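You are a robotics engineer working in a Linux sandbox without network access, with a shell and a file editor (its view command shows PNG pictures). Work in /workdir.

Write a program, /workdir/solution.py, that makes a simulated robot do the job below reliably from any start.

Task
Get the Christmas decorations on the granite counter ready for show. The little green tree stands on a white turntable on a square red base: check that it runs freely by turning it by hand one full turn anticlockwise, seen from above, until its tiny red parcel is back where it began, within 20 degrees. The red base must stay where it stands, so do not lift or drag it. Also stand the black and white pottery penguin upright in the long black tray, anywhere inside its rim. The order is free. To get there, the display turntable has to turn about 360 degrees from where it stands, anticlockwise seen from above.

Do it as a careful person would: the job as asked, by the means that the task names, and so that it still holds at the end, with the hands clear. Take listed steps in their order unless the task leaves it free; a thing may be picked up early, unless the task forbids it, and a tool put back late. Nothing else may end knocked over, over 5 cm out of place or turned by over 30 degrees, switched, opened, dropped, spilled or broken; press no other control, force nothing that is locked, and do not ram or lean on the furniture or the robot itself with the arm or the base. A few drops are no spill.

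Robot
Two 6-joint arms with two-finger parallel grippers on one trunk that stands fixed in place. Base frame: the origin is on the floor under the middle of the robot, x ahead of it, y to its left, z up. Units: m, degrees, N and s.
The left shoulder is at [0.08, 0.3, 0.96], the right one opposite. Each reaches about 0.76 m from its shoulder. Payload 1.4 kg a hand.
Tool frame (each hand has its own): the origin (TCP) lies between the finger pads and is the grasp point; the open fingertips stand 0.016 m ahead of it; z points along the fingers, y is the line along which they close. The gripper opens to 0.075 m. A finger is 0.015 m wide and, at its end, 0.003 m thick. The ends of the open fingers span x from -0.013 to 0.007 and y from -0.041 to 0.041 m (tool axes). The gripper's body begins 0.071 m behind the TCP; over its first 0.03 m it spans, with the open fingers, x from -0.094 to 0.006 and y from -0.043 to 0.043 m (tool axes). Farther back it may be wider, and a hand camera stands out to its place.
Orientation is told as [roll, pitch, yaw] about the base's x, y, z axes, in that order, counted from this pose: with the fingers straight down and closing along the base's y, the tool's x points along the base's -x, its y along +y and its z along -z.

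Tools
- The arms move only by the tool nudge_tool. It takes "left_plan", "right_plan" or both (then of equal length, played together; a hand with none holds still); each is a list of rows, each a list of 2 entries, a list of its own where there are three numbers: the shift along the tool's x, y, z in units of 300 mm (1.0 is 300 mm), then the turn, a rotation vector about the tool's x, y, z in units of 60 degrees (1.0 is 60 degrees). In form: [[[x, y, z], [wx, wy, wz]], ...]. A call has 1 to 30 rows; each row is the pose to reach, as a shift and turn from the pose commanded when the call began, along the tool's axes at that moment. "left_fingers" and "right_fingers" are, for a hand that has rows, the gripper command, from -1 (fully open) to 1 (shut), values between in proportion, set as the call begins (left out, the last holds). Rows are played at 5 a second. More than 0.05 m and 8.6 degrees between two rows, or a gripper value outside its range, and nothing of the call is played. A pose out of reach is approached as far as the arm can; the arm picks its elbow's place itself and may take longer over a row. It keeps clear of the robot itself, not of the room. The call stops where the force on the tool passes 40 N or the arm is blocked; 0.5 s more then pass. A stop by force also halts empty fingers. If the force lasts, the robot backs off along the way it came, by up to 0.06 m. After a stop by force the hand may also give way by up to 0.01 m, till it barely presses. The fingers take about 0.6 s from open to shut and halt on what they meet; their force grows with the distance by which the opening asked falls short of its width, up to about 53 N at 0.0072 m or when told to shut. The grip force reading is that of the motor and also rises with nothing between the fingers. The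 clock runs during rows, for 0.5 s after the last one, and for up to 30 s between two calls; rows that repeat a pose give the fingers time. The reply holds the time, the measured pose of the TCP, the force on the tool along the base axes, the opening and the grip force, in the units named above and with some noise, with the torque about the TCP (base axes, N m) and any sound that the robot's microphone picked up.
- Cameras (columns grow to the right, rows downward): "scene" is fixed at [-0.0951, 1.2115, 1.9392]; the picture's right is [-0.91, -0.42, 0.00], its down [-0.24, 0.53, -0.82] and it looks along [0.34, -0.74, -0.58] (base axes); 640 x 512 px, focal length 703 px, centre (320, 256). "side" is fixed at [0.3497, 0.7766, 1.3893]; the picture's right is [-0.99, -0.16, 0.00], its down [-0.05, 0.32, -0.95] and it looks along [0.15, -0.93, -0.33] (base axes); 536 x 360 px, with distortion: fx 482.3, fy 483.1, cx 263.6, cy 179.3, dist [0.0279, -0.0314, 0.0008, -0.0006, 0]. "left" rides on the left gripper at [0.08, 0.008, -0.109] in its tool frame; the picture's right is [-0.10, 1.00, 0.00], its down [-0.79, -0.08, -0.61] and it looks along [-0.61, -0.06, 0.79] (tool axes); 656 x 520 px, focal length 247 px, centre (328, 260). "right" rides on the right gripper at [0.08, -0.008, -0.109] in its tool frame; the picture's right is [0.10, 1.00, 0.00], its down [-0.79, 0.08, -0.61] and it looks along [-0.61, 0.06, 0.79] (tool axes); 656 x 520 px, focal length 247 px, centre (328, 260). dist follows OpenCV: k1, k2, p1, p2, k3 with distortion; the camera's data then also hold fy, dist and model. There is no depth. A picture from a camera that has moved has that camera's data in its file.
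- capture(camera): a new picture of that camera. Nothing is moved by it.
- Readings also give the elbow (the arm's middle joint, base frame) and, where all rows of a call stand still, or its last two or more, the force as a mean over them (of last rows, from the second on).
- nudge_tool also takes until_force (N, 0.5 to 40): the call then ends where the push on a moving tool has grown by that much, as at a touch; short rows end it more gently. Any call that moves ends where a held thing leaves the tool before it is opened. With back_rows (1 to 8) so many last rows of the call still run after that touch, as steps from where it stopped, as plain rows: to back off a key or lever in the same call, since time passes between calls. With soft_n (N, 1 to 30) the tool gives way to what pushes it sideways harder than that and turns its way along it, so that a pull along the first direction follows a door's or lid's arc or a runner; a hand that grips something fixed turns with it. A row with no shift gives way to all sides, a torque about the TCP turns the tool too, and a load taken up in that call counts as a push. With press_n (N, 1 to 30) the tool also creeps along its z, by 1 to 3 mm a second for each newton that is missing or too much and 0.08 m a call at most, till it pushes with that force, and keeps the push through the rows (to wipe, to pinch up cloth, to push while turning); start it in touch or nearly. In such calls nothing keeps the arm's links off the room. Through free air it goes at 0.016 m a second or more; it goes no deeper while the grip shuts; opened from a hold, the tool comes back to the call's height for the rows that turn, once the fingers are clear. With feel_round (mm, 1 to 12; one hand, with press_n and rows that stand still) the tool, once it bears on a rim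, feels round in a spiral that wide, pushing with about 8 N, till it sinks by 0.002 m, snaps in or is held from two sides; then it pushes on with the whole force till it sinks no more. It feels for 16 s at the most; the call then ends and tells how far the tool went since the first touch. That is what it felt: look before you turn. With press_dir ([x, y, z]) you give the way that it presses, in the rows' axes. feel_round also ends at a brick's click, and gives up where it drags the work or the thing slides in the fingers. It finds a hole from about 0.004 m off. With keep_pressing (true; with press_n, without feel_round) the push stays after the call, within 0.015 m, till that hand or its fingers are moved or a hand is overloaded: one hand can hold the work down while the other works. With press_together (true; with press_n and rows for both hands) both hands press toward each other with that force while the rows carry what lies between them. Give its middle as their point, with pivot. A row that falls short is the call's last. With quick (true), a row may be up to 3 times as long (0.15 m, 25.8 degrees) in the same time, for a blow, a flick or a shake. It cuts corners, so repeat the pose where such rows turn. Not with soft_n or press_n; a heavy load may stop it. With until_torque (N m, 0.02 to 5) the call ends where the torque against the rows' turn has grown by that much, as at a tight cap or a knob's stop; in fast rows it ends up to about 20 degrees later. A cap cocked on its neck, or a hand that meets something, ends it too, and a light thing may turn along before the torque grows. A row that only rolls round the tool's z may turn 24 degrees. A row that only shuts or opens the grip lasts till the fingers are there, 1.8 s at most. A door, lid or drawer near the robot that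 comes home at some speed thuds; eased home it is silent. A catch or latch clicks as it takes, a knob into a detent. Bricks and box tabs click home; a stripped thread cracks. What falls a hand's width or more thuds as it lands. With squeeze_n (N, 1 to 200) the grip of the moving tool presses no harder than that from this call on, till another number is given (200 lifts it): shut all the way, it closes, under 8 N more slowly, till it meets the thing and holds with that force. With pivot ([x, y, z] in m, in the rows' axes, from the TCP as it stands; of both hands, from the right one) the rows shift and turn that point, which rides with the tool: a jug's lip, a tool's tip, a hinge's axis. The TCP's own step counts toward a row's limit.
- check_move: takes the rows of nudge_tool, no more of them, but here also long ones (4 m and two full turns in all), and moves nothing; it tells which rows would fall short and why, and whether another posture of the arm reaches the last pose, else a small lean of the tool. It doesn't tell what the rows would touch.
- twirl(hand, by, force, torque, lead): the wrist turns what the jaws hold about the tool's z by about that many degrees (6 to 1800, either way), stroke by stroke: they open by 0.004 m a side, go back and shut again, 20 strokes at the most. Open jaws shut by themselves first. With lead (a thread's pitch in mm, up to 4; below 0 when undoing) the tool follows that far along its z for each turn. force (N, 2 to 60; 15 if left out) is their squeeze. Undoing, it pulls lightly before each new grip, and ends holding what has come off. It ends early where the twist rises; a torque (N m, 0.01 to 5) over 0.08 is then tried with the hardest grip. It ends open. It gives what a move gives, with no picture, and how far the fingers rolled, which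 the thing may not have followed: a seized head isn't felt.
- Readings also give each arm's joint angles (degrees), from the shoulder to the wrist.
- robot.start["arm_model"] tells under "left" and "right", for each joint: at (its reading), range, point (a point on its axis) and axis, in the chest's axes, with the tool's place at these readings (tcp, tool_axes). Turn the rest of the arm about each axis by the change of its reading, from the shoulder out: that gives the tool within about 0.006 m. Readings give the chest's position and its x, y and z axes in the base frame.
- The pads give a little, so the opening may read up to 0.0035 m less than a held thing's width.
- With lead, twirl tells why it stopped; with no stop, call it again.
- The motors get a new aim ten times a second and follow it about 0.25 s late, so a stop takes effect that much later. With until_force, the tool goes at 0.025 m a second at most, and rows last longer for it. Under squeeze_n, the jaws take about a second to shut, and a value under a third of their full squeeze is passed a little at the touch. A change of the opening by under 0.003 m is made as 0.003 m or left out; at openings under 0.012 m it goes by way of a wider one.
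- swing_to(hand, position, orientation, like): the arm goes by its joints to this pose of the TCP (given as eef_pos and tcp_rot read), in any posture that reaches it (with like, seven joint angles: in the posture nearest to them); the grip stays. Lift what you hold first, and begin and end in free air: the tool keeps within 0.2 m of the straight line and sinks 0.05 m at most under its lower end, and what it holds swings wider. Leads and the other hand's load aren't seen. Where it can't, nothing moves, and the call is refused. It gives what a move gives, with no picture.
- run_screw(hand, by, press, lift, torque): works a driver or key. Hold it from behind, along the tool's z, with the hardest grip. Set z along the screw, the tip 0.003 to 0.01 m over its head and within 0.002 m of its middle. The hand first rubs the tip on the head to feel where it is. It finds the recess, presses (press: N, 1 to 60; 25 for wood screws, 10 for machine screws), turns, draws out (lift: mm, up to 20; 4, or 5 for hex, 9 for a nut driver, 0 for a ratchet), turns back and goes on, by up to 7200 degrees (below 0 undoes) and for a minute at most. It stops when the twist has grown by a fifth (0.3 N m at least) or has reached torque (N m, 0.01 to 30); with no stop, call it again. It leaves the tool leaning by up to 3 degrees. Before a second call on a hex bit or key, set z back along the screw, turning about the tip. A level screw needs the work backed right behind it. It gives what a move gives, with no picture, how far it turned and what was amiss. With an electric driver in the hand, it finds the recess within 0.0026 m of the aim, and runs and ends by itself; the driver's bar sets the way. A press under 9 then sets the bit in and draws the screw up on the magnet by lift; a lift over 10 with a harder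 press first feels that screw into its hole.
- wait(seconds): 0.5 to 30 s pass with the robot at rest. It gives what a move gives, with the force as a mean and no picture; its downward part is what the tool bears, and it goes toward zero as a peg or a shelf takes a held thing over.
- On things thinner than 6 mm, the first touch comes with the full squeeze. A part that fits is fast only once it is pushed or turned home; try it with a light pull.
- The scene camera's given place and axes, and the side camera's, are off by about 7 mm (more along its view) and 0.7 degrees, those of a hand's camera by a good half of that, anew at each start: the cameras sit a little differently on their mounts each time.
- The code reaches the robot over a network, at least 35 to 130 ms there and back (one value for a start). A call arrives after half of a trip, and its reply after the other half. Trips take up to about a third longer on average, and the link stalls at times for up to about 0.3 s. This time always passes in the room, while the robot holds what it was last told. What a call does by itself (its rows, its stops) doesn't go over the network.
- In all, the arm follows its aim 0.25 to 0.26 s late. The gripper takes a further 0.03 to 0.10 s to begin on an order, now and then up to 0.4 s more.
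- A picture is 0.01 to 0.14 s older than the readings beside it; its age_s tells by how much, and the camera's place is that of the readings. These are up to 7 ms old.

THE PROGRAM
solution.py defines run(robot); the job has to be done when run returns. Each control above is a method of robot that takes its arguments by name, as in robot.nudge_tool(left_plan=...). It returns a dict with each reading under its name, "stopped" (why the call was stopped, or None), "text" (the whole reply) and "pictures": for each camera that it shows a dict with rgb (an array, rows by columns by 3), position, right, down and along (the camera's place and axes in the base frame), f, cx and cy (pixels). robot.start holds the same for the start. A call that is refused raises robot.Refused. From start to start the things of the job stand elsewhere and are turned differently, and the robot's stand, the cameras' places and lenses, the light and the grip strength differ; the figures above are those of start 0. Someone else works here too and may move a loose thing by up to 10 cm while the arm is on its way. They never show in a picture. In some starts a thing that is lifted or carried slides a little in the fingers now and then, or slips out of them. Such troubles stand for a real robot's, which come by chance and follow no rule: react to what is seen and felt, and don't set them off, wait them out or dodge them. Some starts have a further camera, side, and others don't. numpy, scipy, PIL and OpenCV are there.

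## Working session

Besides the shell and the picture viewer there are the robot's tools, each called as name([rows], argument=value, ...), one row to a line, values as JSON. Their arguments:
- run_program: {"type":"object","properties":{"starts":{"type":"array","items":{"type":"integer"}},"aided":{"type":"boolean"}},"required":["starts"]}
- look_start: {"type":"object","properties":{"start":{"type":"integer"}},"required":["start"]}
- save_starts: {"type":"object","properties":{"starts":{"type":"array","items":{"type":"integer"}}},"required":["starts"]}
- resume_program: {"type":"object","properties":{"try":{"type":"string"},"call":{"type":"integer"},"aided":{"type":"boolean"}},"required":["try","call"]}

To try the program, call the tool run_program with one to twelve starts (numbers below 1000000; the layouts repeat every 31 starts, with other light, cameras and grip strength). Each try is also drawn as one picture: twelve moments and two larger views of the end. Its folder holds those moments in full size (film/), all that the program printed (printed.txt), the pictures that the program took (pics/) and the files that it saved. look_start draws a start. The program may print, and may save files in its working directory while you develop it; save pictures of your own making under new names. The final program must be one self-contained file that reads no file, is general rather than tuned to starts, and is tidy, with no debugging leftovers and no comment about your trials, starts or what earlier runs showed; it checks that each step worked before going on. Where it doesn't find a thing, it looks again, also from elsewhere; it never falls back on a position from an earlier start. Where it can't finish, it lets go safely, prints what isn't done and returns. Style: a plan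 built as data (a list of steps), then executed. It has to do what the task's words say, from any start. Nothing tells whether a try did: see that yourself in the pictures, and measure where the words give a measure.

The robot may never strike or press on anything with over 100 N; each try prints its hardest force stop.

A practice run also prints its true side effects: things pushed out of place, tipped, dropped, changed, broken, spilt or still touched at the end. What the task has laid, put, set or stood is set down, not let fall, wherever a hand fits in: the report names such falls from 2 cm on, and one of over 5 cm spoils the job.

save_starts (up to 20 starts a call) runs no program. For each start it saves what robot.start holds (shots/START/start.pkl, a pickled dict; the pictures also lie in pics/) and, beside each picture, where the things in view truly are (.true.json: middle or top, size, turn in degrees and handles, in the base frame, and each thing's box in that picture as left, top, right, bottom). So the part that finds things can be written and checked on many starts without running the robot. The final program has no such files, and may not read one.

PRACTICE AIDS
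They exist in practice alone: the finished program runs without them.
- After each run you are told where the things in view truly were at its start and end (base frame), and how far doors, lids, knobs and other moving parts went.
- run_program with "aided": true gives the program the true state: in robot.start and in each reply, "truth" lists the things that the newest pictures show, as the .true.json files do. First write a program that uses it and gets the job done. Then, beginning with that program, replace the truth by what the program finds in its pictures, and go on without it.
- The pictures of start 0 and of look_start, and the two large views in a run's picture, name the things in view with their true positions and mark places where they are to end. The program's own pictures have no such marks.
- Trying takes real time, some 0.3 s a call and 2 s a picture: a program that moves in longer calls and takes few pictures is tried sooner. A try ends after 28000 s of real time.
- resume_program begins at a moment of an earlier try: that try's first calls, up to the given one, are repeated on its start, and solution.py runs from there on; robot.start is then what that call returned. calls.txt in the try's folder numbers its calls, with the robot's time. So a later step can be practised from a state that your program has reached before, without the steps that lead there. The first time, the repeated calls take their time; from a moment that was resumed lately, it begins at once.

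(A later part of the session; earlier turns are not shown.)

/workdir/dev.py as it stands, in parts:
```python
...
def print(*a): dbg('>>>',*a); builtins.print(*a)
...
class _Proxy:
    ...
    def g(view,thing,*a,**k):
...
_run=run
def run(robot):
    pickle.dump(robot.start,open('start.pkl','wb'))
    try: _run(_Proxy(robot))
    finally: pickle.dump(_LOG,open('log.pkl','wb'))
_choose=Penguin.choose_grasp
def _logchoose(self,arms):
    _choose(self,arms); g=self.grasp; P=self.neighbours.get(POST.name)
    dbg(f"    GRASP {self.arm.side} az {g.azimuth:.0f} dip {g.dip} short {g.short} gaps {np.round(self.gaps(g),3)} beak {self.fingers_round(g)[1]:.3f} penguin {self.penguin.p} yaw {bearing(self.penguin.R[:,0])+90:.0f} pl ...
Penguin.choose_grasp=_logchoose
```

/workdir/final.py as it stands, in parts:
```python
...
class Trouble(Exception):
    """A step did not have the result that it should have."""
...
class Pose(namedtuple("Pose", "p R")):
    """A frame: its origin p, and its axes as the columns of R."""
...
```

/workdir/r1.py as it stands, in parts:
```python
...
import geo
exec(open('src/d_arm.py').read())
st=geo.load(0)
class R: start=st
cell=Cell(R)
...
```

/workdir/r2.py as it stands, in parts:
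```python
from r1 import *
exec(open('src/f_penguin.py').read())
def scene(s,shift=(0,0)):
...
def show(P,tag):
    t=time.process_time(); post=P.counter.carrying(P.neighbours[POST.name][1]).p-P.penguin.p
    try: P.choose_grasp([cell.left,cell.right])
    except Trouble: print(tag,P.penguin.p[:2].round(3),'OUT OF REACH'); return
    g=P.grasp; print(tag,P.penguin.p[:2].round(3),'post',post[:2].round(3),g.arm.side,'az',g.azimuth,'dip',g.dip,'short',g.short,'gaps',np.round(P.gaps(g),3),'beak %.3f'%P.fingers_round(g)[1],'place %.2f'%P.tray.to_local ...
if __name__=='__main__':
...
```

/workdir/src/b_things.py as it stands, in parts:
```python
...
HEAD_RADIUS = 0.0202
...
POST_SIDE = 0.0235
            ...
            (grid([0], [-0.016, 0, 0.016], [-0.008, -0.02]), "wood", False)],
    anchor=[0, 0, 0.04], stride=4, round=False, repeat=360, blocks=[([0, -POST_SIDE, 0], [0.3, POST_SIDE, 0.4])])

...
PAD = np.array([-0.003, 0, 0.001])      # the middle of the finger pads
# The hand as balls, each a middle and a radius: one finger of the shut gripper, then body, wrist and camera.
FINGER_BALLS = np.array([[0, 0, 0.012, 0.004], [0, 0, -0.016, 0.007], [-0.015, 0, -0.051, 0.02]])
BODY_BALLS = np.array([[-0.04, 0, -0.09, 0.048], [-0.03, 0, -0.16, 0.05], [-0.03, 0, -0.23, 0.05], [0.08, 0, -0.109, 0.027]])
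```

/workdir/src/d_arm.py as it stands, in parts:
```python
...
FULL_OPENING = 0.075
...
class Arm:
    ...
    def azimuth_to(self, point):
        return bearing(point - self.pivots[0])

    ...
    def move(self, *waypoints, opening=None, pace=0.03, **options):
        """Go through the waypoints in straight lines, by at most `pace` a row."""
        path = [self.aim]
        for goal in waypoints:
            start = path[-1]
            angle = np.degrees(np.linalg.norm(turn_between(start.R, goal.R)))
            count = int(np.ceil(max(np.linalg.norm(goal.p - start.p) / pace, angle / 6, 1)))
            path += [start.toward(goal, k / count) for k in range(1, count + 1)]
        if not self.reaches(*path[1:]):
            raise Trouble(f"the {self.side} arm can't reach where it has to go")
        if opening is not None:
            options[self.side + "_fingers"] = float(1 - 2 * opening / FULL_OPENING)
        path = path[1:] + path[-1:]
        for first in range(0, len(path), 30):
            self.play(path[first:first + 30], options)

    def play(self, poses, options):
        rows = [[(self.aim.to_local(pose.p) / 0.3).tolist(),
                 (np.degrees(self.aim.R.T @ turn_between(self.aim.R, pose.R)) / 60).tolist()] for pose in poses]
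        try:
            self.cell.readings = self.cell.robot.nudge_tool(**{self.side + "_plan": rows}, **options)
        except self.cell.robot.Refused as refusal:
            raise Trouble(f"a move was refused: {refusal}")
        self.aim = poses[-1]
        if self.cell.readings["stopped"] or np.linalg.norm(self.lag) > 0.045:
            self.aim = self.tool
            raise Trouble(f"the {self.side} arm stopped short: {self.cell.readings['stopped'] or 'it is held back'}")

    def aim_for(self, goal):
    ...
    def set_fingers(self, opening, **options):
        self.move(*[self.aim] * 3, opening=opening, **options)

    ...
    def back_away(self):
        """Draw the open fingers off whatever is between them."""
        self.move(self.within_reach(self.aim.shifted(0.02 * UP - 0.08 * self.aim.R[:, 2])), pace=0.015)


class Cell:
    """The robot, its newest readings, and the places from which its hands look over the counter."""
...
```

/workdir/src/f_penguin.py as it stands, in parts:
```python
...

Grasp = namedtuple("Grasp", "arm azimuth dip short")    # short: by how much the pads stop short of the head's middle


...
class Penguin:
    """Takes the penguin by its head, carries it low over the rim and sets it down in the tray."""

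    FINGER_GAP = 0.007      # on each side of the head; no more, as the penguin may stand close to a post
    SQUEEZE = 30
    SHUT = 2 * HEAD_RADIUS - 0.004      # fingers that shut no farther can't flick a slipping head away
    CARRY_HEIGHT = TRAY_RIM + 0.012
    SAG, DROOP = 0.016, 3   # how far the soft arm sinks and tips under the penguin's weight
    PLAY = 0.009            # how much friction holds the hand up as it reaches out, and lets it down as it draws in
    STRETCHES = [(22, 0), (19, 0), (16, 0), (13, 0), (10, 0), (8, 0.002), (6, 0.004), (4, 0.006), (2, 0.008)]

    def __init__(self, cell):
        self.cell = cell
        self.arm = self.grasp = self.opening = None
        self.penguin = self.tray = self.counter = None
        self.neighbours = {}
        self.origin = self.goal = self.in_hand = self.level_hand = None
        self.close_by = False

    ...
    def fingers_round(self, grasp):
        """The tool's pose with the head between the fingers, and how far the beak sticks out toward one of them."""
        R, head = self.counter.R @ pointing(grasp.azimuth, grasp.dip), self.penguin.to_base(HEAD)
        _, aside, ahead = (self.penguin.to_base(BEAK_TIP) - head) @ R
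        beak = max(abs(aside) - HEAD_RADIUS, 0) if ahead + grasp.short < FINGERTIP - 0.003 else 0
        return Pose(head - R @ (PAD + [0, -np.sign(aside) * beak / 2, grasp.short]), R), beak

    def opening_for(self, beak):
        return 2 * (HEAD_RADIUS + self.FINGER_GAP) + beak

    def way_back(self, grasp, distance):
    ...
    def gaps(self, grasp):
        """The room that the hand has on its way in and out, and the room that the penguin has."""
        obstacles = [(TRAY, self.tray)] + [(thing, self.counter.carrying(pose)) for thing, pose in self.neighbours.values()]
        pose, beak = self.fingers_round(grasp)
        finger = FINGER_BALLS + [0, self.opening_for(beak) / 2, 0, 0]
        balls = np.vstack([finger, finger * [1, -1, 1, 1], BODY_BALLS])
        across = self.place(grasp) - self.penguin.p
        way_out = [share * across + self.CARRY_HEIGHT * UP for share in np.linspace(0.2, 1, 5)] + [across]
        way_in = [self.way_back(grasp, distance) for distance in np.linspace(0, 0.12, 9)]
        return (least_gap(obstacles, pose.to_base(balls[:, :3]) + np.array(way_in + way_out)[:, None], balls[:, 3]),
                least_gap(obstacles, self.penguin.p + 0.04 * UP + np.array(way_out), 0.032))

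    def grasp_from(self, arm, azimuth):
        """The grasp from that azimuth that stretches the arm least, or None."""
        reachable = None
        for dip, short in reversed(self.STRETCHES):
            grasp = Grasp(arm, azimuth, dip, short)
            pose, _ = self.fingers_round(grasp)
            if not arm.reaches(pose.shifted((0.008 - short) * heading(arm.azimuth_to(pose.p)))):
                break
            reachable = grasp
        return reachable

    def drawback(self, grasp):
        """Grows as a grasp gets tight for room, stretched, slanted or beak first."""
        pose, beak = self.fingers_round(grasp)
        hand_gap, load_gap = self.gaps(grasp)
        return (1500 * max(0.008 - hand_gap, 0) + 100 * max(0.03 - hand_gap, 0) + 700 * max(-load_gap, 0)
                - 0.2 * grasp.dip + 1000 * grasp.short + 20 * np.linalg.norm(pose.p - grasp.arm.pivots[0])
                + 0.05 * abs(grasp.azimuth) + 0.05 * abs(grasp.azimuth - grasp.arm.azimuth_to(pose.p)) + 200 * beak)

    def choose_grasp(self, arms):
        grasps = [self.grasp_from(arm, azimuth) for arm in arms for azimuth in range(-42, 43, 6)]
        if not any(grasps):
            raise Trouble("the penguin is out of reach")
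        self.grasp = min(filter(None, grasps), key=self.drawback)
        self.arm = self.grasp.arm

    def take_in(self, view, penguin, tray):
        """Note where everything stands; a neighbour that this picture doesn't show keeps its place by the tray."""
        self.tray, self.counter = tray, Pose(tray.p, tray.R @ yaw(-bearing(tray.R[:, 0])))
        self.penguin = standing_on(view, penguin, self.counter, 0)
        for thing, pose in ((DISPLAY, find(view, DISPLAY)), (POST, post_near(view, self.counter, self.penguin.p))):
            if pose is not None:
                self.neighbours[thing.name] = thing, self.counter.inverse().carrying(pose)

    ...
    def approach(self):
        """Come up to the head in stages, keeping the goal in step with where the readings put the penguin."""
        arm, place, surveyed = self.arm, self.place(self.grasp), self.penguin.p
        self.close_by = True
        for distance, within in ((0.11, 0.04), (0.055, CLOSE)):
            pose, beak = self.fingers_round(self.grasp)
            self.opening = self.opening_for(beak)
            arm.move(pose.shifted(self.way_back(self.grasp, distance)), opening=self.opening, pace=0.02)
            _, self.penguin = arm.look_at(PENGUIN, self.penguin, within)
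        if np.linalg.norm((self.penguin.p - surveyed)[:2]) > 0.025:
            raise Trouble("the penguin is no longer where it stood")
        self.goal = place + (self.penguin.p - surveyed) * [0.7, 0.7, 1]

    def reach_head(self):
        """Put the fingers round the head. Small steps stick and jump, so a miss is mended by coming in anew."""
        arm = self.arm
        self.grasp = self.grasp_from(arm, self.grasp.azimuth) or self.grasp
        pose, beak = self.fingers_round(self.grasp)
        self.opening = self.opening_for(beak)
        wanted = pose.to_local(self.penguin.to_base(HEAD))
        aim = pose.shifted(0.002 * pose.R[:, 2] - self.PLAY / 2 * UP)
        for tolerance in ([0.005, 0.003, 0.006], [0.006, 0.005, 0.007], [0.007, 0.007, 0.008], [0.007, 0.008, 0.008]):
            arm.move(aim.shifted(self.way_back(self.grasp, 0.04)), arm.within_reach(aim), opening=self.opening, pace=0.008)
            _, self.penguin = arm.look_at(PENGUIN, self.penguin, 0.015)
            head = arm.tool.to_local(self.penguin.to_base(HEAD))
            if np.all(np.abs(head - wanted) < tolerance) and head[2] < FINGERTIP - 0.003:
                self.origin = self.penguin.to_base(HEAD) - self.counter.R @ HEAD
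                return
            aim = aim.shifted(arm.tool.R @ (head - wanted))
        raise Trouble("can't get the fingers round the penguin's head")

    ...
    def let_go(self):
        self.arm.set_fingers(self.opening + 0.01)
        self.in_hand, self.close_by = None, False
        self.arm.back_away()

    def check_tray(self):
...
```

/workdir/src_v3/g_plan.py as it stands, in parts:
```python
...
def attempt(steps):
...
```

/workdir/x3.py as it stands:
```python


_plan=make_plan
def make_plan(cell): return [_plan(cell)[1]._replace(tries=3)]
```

View /workdir/pics/a.png

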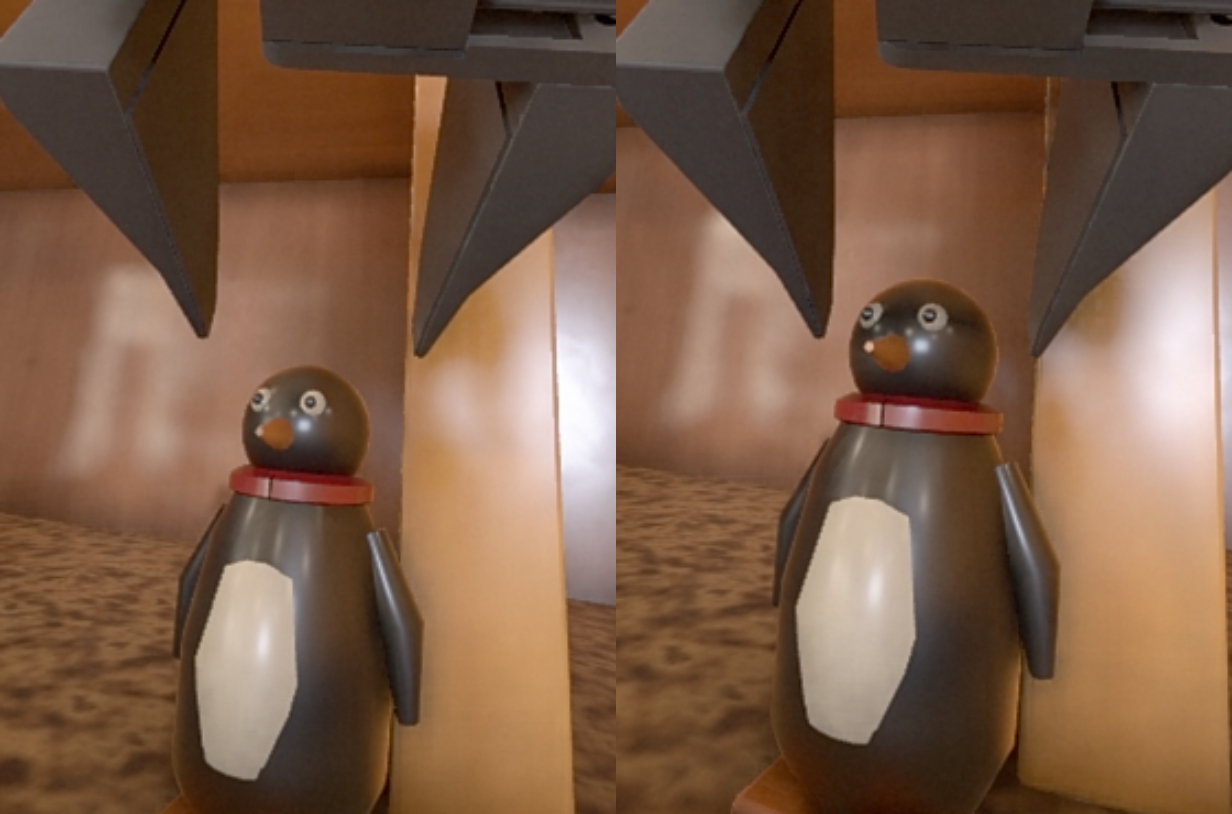

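```bash
cd /workdir; python - <<'E'
s=open('src/b_things.py').read()
s=s.replace("blocks=[([0, -POST_SIDE, 0], [0.3, POST_SIDE, 0.4])])","blocks=[([-0.008, -POST_SIDE, 0], [0.3, POST_SIDE, 0.4])])")
s=s.replace("FINGER_BALLS = np.array([[0, 0, 0.012, 0.004], [0, 0, -0.016, 0.007], [-0.015, 0, -0.051, 0.02]])","FINGER_BALLS = np.array([[0, 0, 0.012, 0.004], [0, 0, -0.002, 0.005], [0, 0, -0.016, 0.007],\n                         [-0.008, 0, -0.033, 0.013], [-0.015, 0, -0.051, 0.02]])")
open('src/b_things.py','w').write(s)

s=open('src/d_arm.py').read()
s=s.replace('''float(1 - 2 * opening / FULL_OPENING)''','''float(max(1 - 2 * opening / FULL_OPENING, -1))''')
s=s.replace('''        self.aim = poses[-1]
        if self.cell.readings["stopped"] or np.linalg.norm(self.lag) > 0.045:
            self.aim = self.tool
            raise Trouble(f"the {self.side} arm stopped short: {self.cell.readings['stopped'] or 'it is held back'}")
''','''        stopped = self.cell.readings["stopped"]
        self.aim = self.tool if stopped else poses[-1]
        if stopped or np.linalg.norm(self.lag) > 0.05:
            raise Trouble(f"the {self.side} arm fell short ({stopped or 'held back'})")
''')
open('src/d_arm.py','w').write(s)

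s=open('src/f_penguin.py').read()
s=s.replace('''Grasp = namedtuple("Grasp", "arm azimuth dip short")    # short: by how much the pads stop short of the head's middle
''','''# short: by how much the pads stop short of the head's middle; slack: the room between each open finger and the head
Grasp = namedtuple("Grasp", "arm azimuth dip short slack")
''')
s=s.replace('''    FINGER_GAP = 0.007      # on each side of the head; no more, as the penguin may stand close to a post
''','''    SLACKS = [0.007, 0.0035]
''')
s=s.replace('''        self.neighbours = {}
''','''        self.neighbours, self.blocked = {}, []
''')
s=s.replace('''        """The tool's pose with the head between the fingers, and how far the beak sticks out toward one of them."""''','''        """The tool's pose and opening with the head between the fingers, and the beak too if it points at one."""''')
s=s.replace('''        return Pose(head - R @ (PAD + [0, -np.sign(aside) * beak / 2, grasp.short]), R), beak

    def opening_for(self, beak):
        return 2 * (HEAD_RADIUS + self.FINGER_GAP) + beak
''','''        return Pose(head - R @ (PAD + [0, -np.sign(aside) * beak / 2, grasp.short]), R), 2 * (HEAD_RADIUS + grasp.slack) + beak
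''')
s=s.replace('''        pose, beak = self.fingers_round(grasp)
        finger = FINGER_BALLS + [0, self.opening_for(beak) / 2, 0, 0]''','''        pose, opening = self.fingers_round(grasp)
        finger = FINGER_BALLS + [0, opening / 2, 0, 0]''')
s=s.replace('''    def grasp_from(self, arm, azimuth):
        """The grasp from that azimuth that stretches the arm least, or None."""
        reachable = None
        for dip, short in reversed(self.STRETCHES):
            grasp = Grasp(arm, azimuth, dip, short)
''','''    def grasp_from(self, arm, azimuth, slack=0.0):
        """The steepest grasp from that azimuth that the arm reaches, or None."""
        reachable = None
        for dip, short in reversed(self.STRETCHES):
            grasp = Grasp(arm, azimuth, dip, short, slack)
''')
a=s.index("    def drawback"); b=s.index("    def take_in")
s=s[:a]+'''    def drawback(self, grasp):
        """Grows as a grasp gets tight for room, stretched, slanted, wide for the beak or like one that was blocked."""
        pose, opening = self.fingers_round(grasp)
        hand_gap, load_gap = self.gaps(grasp)
        room = 2000 * max(0.01 - hand_gap, 0) + 100 * max(0.03 - hand_gap, 0) + 700 * max(-load_gap, 0) - 1000 * grasp.slack
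        stretch = 1000 * grasp.short - 0.2 * grasp.dip + 20 * np.linalg.norm(pose.p - grasp.arm.pivots[0])
        slant = 0.05 * abs(grasp.azimuth) + 0.05 * abs(grasp.azimuth - grasp.arm.azimuth_to(pose.p))
        blocked = sum(max(15 - abs(grasp.azimuth - azimuth), 0) for azimuth in self.blocked)
        return room + stretch + slant + blocked + 200 * opening

    def choose_grasp(self, arms):
        ways = [self.grasp_from(arm, azimuth) for arm in arms for azimuth in range(-42, 43, 6)]
        grasps = [way._replace(slack=slack) for way in ways if way for slack in self.SLACKS]
        if not grasps:
            raise Trouble("the penguin is out of reach")
        self.grasp = min(grasps, key=self.drawback)
        self.arm = self.grasp.arm

'''+s[b:]
s=s.replace('''            pose, beak = self.fingers_round(self.grasp)
            self.opening = self.opening_for(beak)
''','''            pose, self.opening = self.fingers_round(self.grasp)
''')
s=s.replace('''        self.grasp = self.grasp_from(arm, self.grasp.azimuth) or self.grasp
        pose, beak = self.fingers_round(self.grasp)
        self.opening = self.opening_for(beak)
''','''        self.grasp = self.grasp_from(arm, self.grasp.azimuth, self.grasp.slack) or self.grasp
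        pose, self.opening = self.fingers_round(self.grasp)
''')
s=s.replace('''opening=self.opening, pace=0.008)
            _, self.penguin''','''opening=self.opening, pace=0.008)
            if arm.lag @ pose.R[:, 2] < -0.019:
                self.blocked.append(self.grasp.azimuth)
                raise Trouble("something holds the hand back")
            _, self.penguin''')
s=s.replace('''        self.arm.set_fingers(self.opening + 0.01)
        self.in_hand, self.close_by = None, False
        self.arm.back_away()
''','''        self.arm.set_fingers(self.opening + (0.01 if self.in_hand else 0))
        self.in_hand = None
        self.arm.back_away()
        self.close_by = False
''')
open('src/f_penguin.py','w').write(s)

s=open('src/g_plan.py').read()
a=s.index("def run(robot)")
s=s[:a]+'''def run(robot):
    undone = make_plan(Cell(robot))
    hands_clear = True
    for job in list(undone):
        for _ in range(job.tries):
            if hands_clear and job in undone:
                if attempt(job.steps):
                    undone.remove(job)
                hands_clear = attempt([job.back_off]) or attempt([job.back_off])
    for job in undone:
        print(f"Not done: {job.goal}.")
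'''
open('src/g_plan.py','w').write(s)
s=open('dev.py').read()
s=s.replace("beak {self.fingers_round(g)[1]:.3f}","slack {g.slack} opening {self.fingers_round(g)[1]:.4f}")
open('dev.py','w').write(s)
s=open('r2.py').read()
s=s.replace("'beak %.3f'%P.fingers_round(g)[1]","'slack',g.slack,'open %.3f'%P.fingers_round(g)[1]")
open('r2.py','w').write(s)
E
python r2.py; sh mk.sh x3.py
```

```text
0 [ 0.682 -0.059] post [ 0.004 -0.109] right az 18 dip 22 short 0 gaps [0.034 0.008] slack 0.007 open 0.054 place 0.03 t 0.7
1 [ 0.648 -0.027] post [ 0.038 -0.041] left az -30 dip 22 short 0 gaps [0.028 0.008] slack 0.007 open 0.054 place -0.07 t 0.7
2 [ 0.675 -0.042] post [ 0.011 -0.075] right az 0 dip 22 short 0 gaps [0.021 0.008] slack 0.007 open 0.054 place -0.07 t 0.7
3 [0.669 0.001] post [ 0.017 -0.118] left az -24 dip 22 short 0 gaps [0.034 0.008] slack 0.007 open 0.054 place -0.07 t 0.7
4 [0.675 0.027] post [ 0.011 -0.094] left az -18 dip 22 short 0 gaps [0.034 0.008] slack 0.007 open 0.054 place -0.10 t 0.5
5 [ 0.683 -0.006] post [ 0.003 -0.062] left az -42 dip 19 short 0 gaps [0.009 0.008] slack 0.007 open 0.055 place -0.11 t 0.5
6 [0.678 0.005] post [ 0.008 -0.073] left az -30 dip 22 short 0 gaps [0.018 0.008] slack 0.007 open 0.055 place -0.11 t 0.4
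7 [ 0.727 -0.164] post [ 0.009 -0.054] right az 0 dip 22 short 0 gaps [0.002 0.008] slack 0.0035 open 0.047 place -0.07 t 0.4
8 [ 0.686 -0.092] post [ 0.    -0.076] right az 0 dip 22 short 0 gaps [0.019 0.008] slack 0.007 open 0.054 place 0.05 t 0.4
9 [ 0.686 -0.08 ] post [ 0.    -0.188] right az 0 dip 22 short 0 gaps [0.034 0.008] slack 0.007 open 0.062 place -0.08 t 0.6
10 [ 0.686 -0.007] post [ 0.    -0.061] left az -6 dip 16 short 0 gaps [0.008 0.008] slack 0.0035 open 0.047 place -0.07 t 0.7
11 [ 0.673 -0.154] post [ 0.013 -0.114] right az 0 dip 22 short 0 gaps [0.031 0.008] slack 0.007 open 0.066 place -0.09 t 0.5
12 [ 0.685 -0.123] post [ 0.001 -0.145] right az 12 dip 22 short 0 gaps [0.034 0.008] slack 0.007 open 0.054 place -0.07 t 0.6
13 [0.721 0.054] post [ 0.015 -0.172] left az -6 dip 16 short 0 gaps [0.012 0.008] slack 0.007 open 0.054 place 0.11 t 0.7
14 [0.686 0.021] post [ 0.    -0.089] left az -12 dip 22 short 0 gaps [0.031 0.008] slack 0.007 open 0.054 place 0.00 t 0.7
15 [ 0.678 -0.039] post [ 0.008 -0.078] right az 6 dip 22 short 0 gaps [0.023 0.008] slack 0.007 open 0.054 place 0.06 t 0.7
16 [0.668 0.09 ] post [ 0.018 -0.208] left az -12 dip 22 short 0 gaps [0.029 0.008] slack 0.007 open 0.067 place -0.11 t 0.4
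17 [ 0.648 -0.118] post [0.038 0.001] right az 0 dip 22 short 0 gaps [0.017 0.008] slack 0.007 open 0.054 place -0.02 t 0.4
18 [ 0.68  -0.033] post [ 0.006 -0.084] right az 0 dip 22 short 0 gaps [0.029 0.008] slack 0.007 open 0.054 place -0.00 t 0.4
19 [ 0.677 -0.034] post [ 0.009 -0.134] right az 0 dip 22 short 0 gaps [0.033 0.008] slack 0.007 open 0.054 place -0.07 t 0.5
20 [ 0.689 -0.13 ] post [-0.003 -0.138] right az 12 dip 22 short 0 gaps [0.034 0.008] slack 0.007 open 0.054 place -0.05 t 0.3
21 [ 0.729 -0.127] post [ 0.007 -0.091] right az 0 dip 19 short 0 gaps [0.027 0.008] slack 0.007 open 0.054 place -0.03 t 0.4
22 [ 0.668 -0.05 ] post [ 0.018 -0.067] right az 6 dip 22 short 0 gaps [0.014 0.008] slack 0.007 open 0.054 place 0.01 t 0.6
23 [ 0.688 -0.072] post [-0.002 -0.196] right az 18 dip 22 short 0 gaps [0.033 0.008] slack 0.007 open 0.054 place -0.08 t 0.8
24 [ 0.708 -0.114] post [0.028 0.046] right az 36 dip 22 short 0 gaps [0.025 0.008] slack 0.007 open 0.054 place 0.07 t 0.7
25 [ 0.739 -0.152] post [-0.003 -0.066] right az -6 dip 16 short 0 gaps [0.01  0.008] slack 0.007 open 0.067 place -0.02 t 0.4
26 [ 0.738 -0.011] post [-0.002 -0.057] right az 12 dip 8 short 0.002 gaps [-0.     0.001] slack 0.0035 open 0.060 place 0.05 t 0.4
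27 [0.655 0.019] post [ 0.031 -0.087] left az -24 dip 22 short 0 gaps [0.028 0.008] slack 0.007 open 0.054 place -0.11 t 0.6
28 [0.676 0.068] post [ 0.01  -0.136] left az -18 dip 22 short 0 gaps [0.034 0.008] slack 0.007 open 0.054 place -0.11 t 0.6
29 [ 0.648 -0.06 ] post [ 0.038 -0.008] right az 0 dip 22 short 0 gaps [0.017 0.008] slack 0.007 open 0.054 place -0.02 t 0.6
30 [ 0.67  -0.129] post [0.016 0.062] right az 24 dip 22 short 0 gaps [0.01  0.008] slack 0.007 open 0.054 place 0.10 t 0.5
26m [0.785 0.036] OUT OF REACH
2m [ 0.746 -0.049] post [-0.06  -0.068] right az 0 dip 8 short 0.002 gaps [-0.009  0.008] slack 0.007 open 0.054 place -0.06 t 0.5
7m [ 0.751 -0.069] post [-0.015 -0.149] right az 6 dip 10 short 0 gaps [0.002 0.008] slack 0.007 open 0.054 place -0.11 t 0.5
16m [0.661 0.182] post [ 0.025 -0.3  ] left az 12 dip 22 short 0 gaps [0.016 0.008] slack 0.007 open 0.065 place -0.11 t 0.5
```

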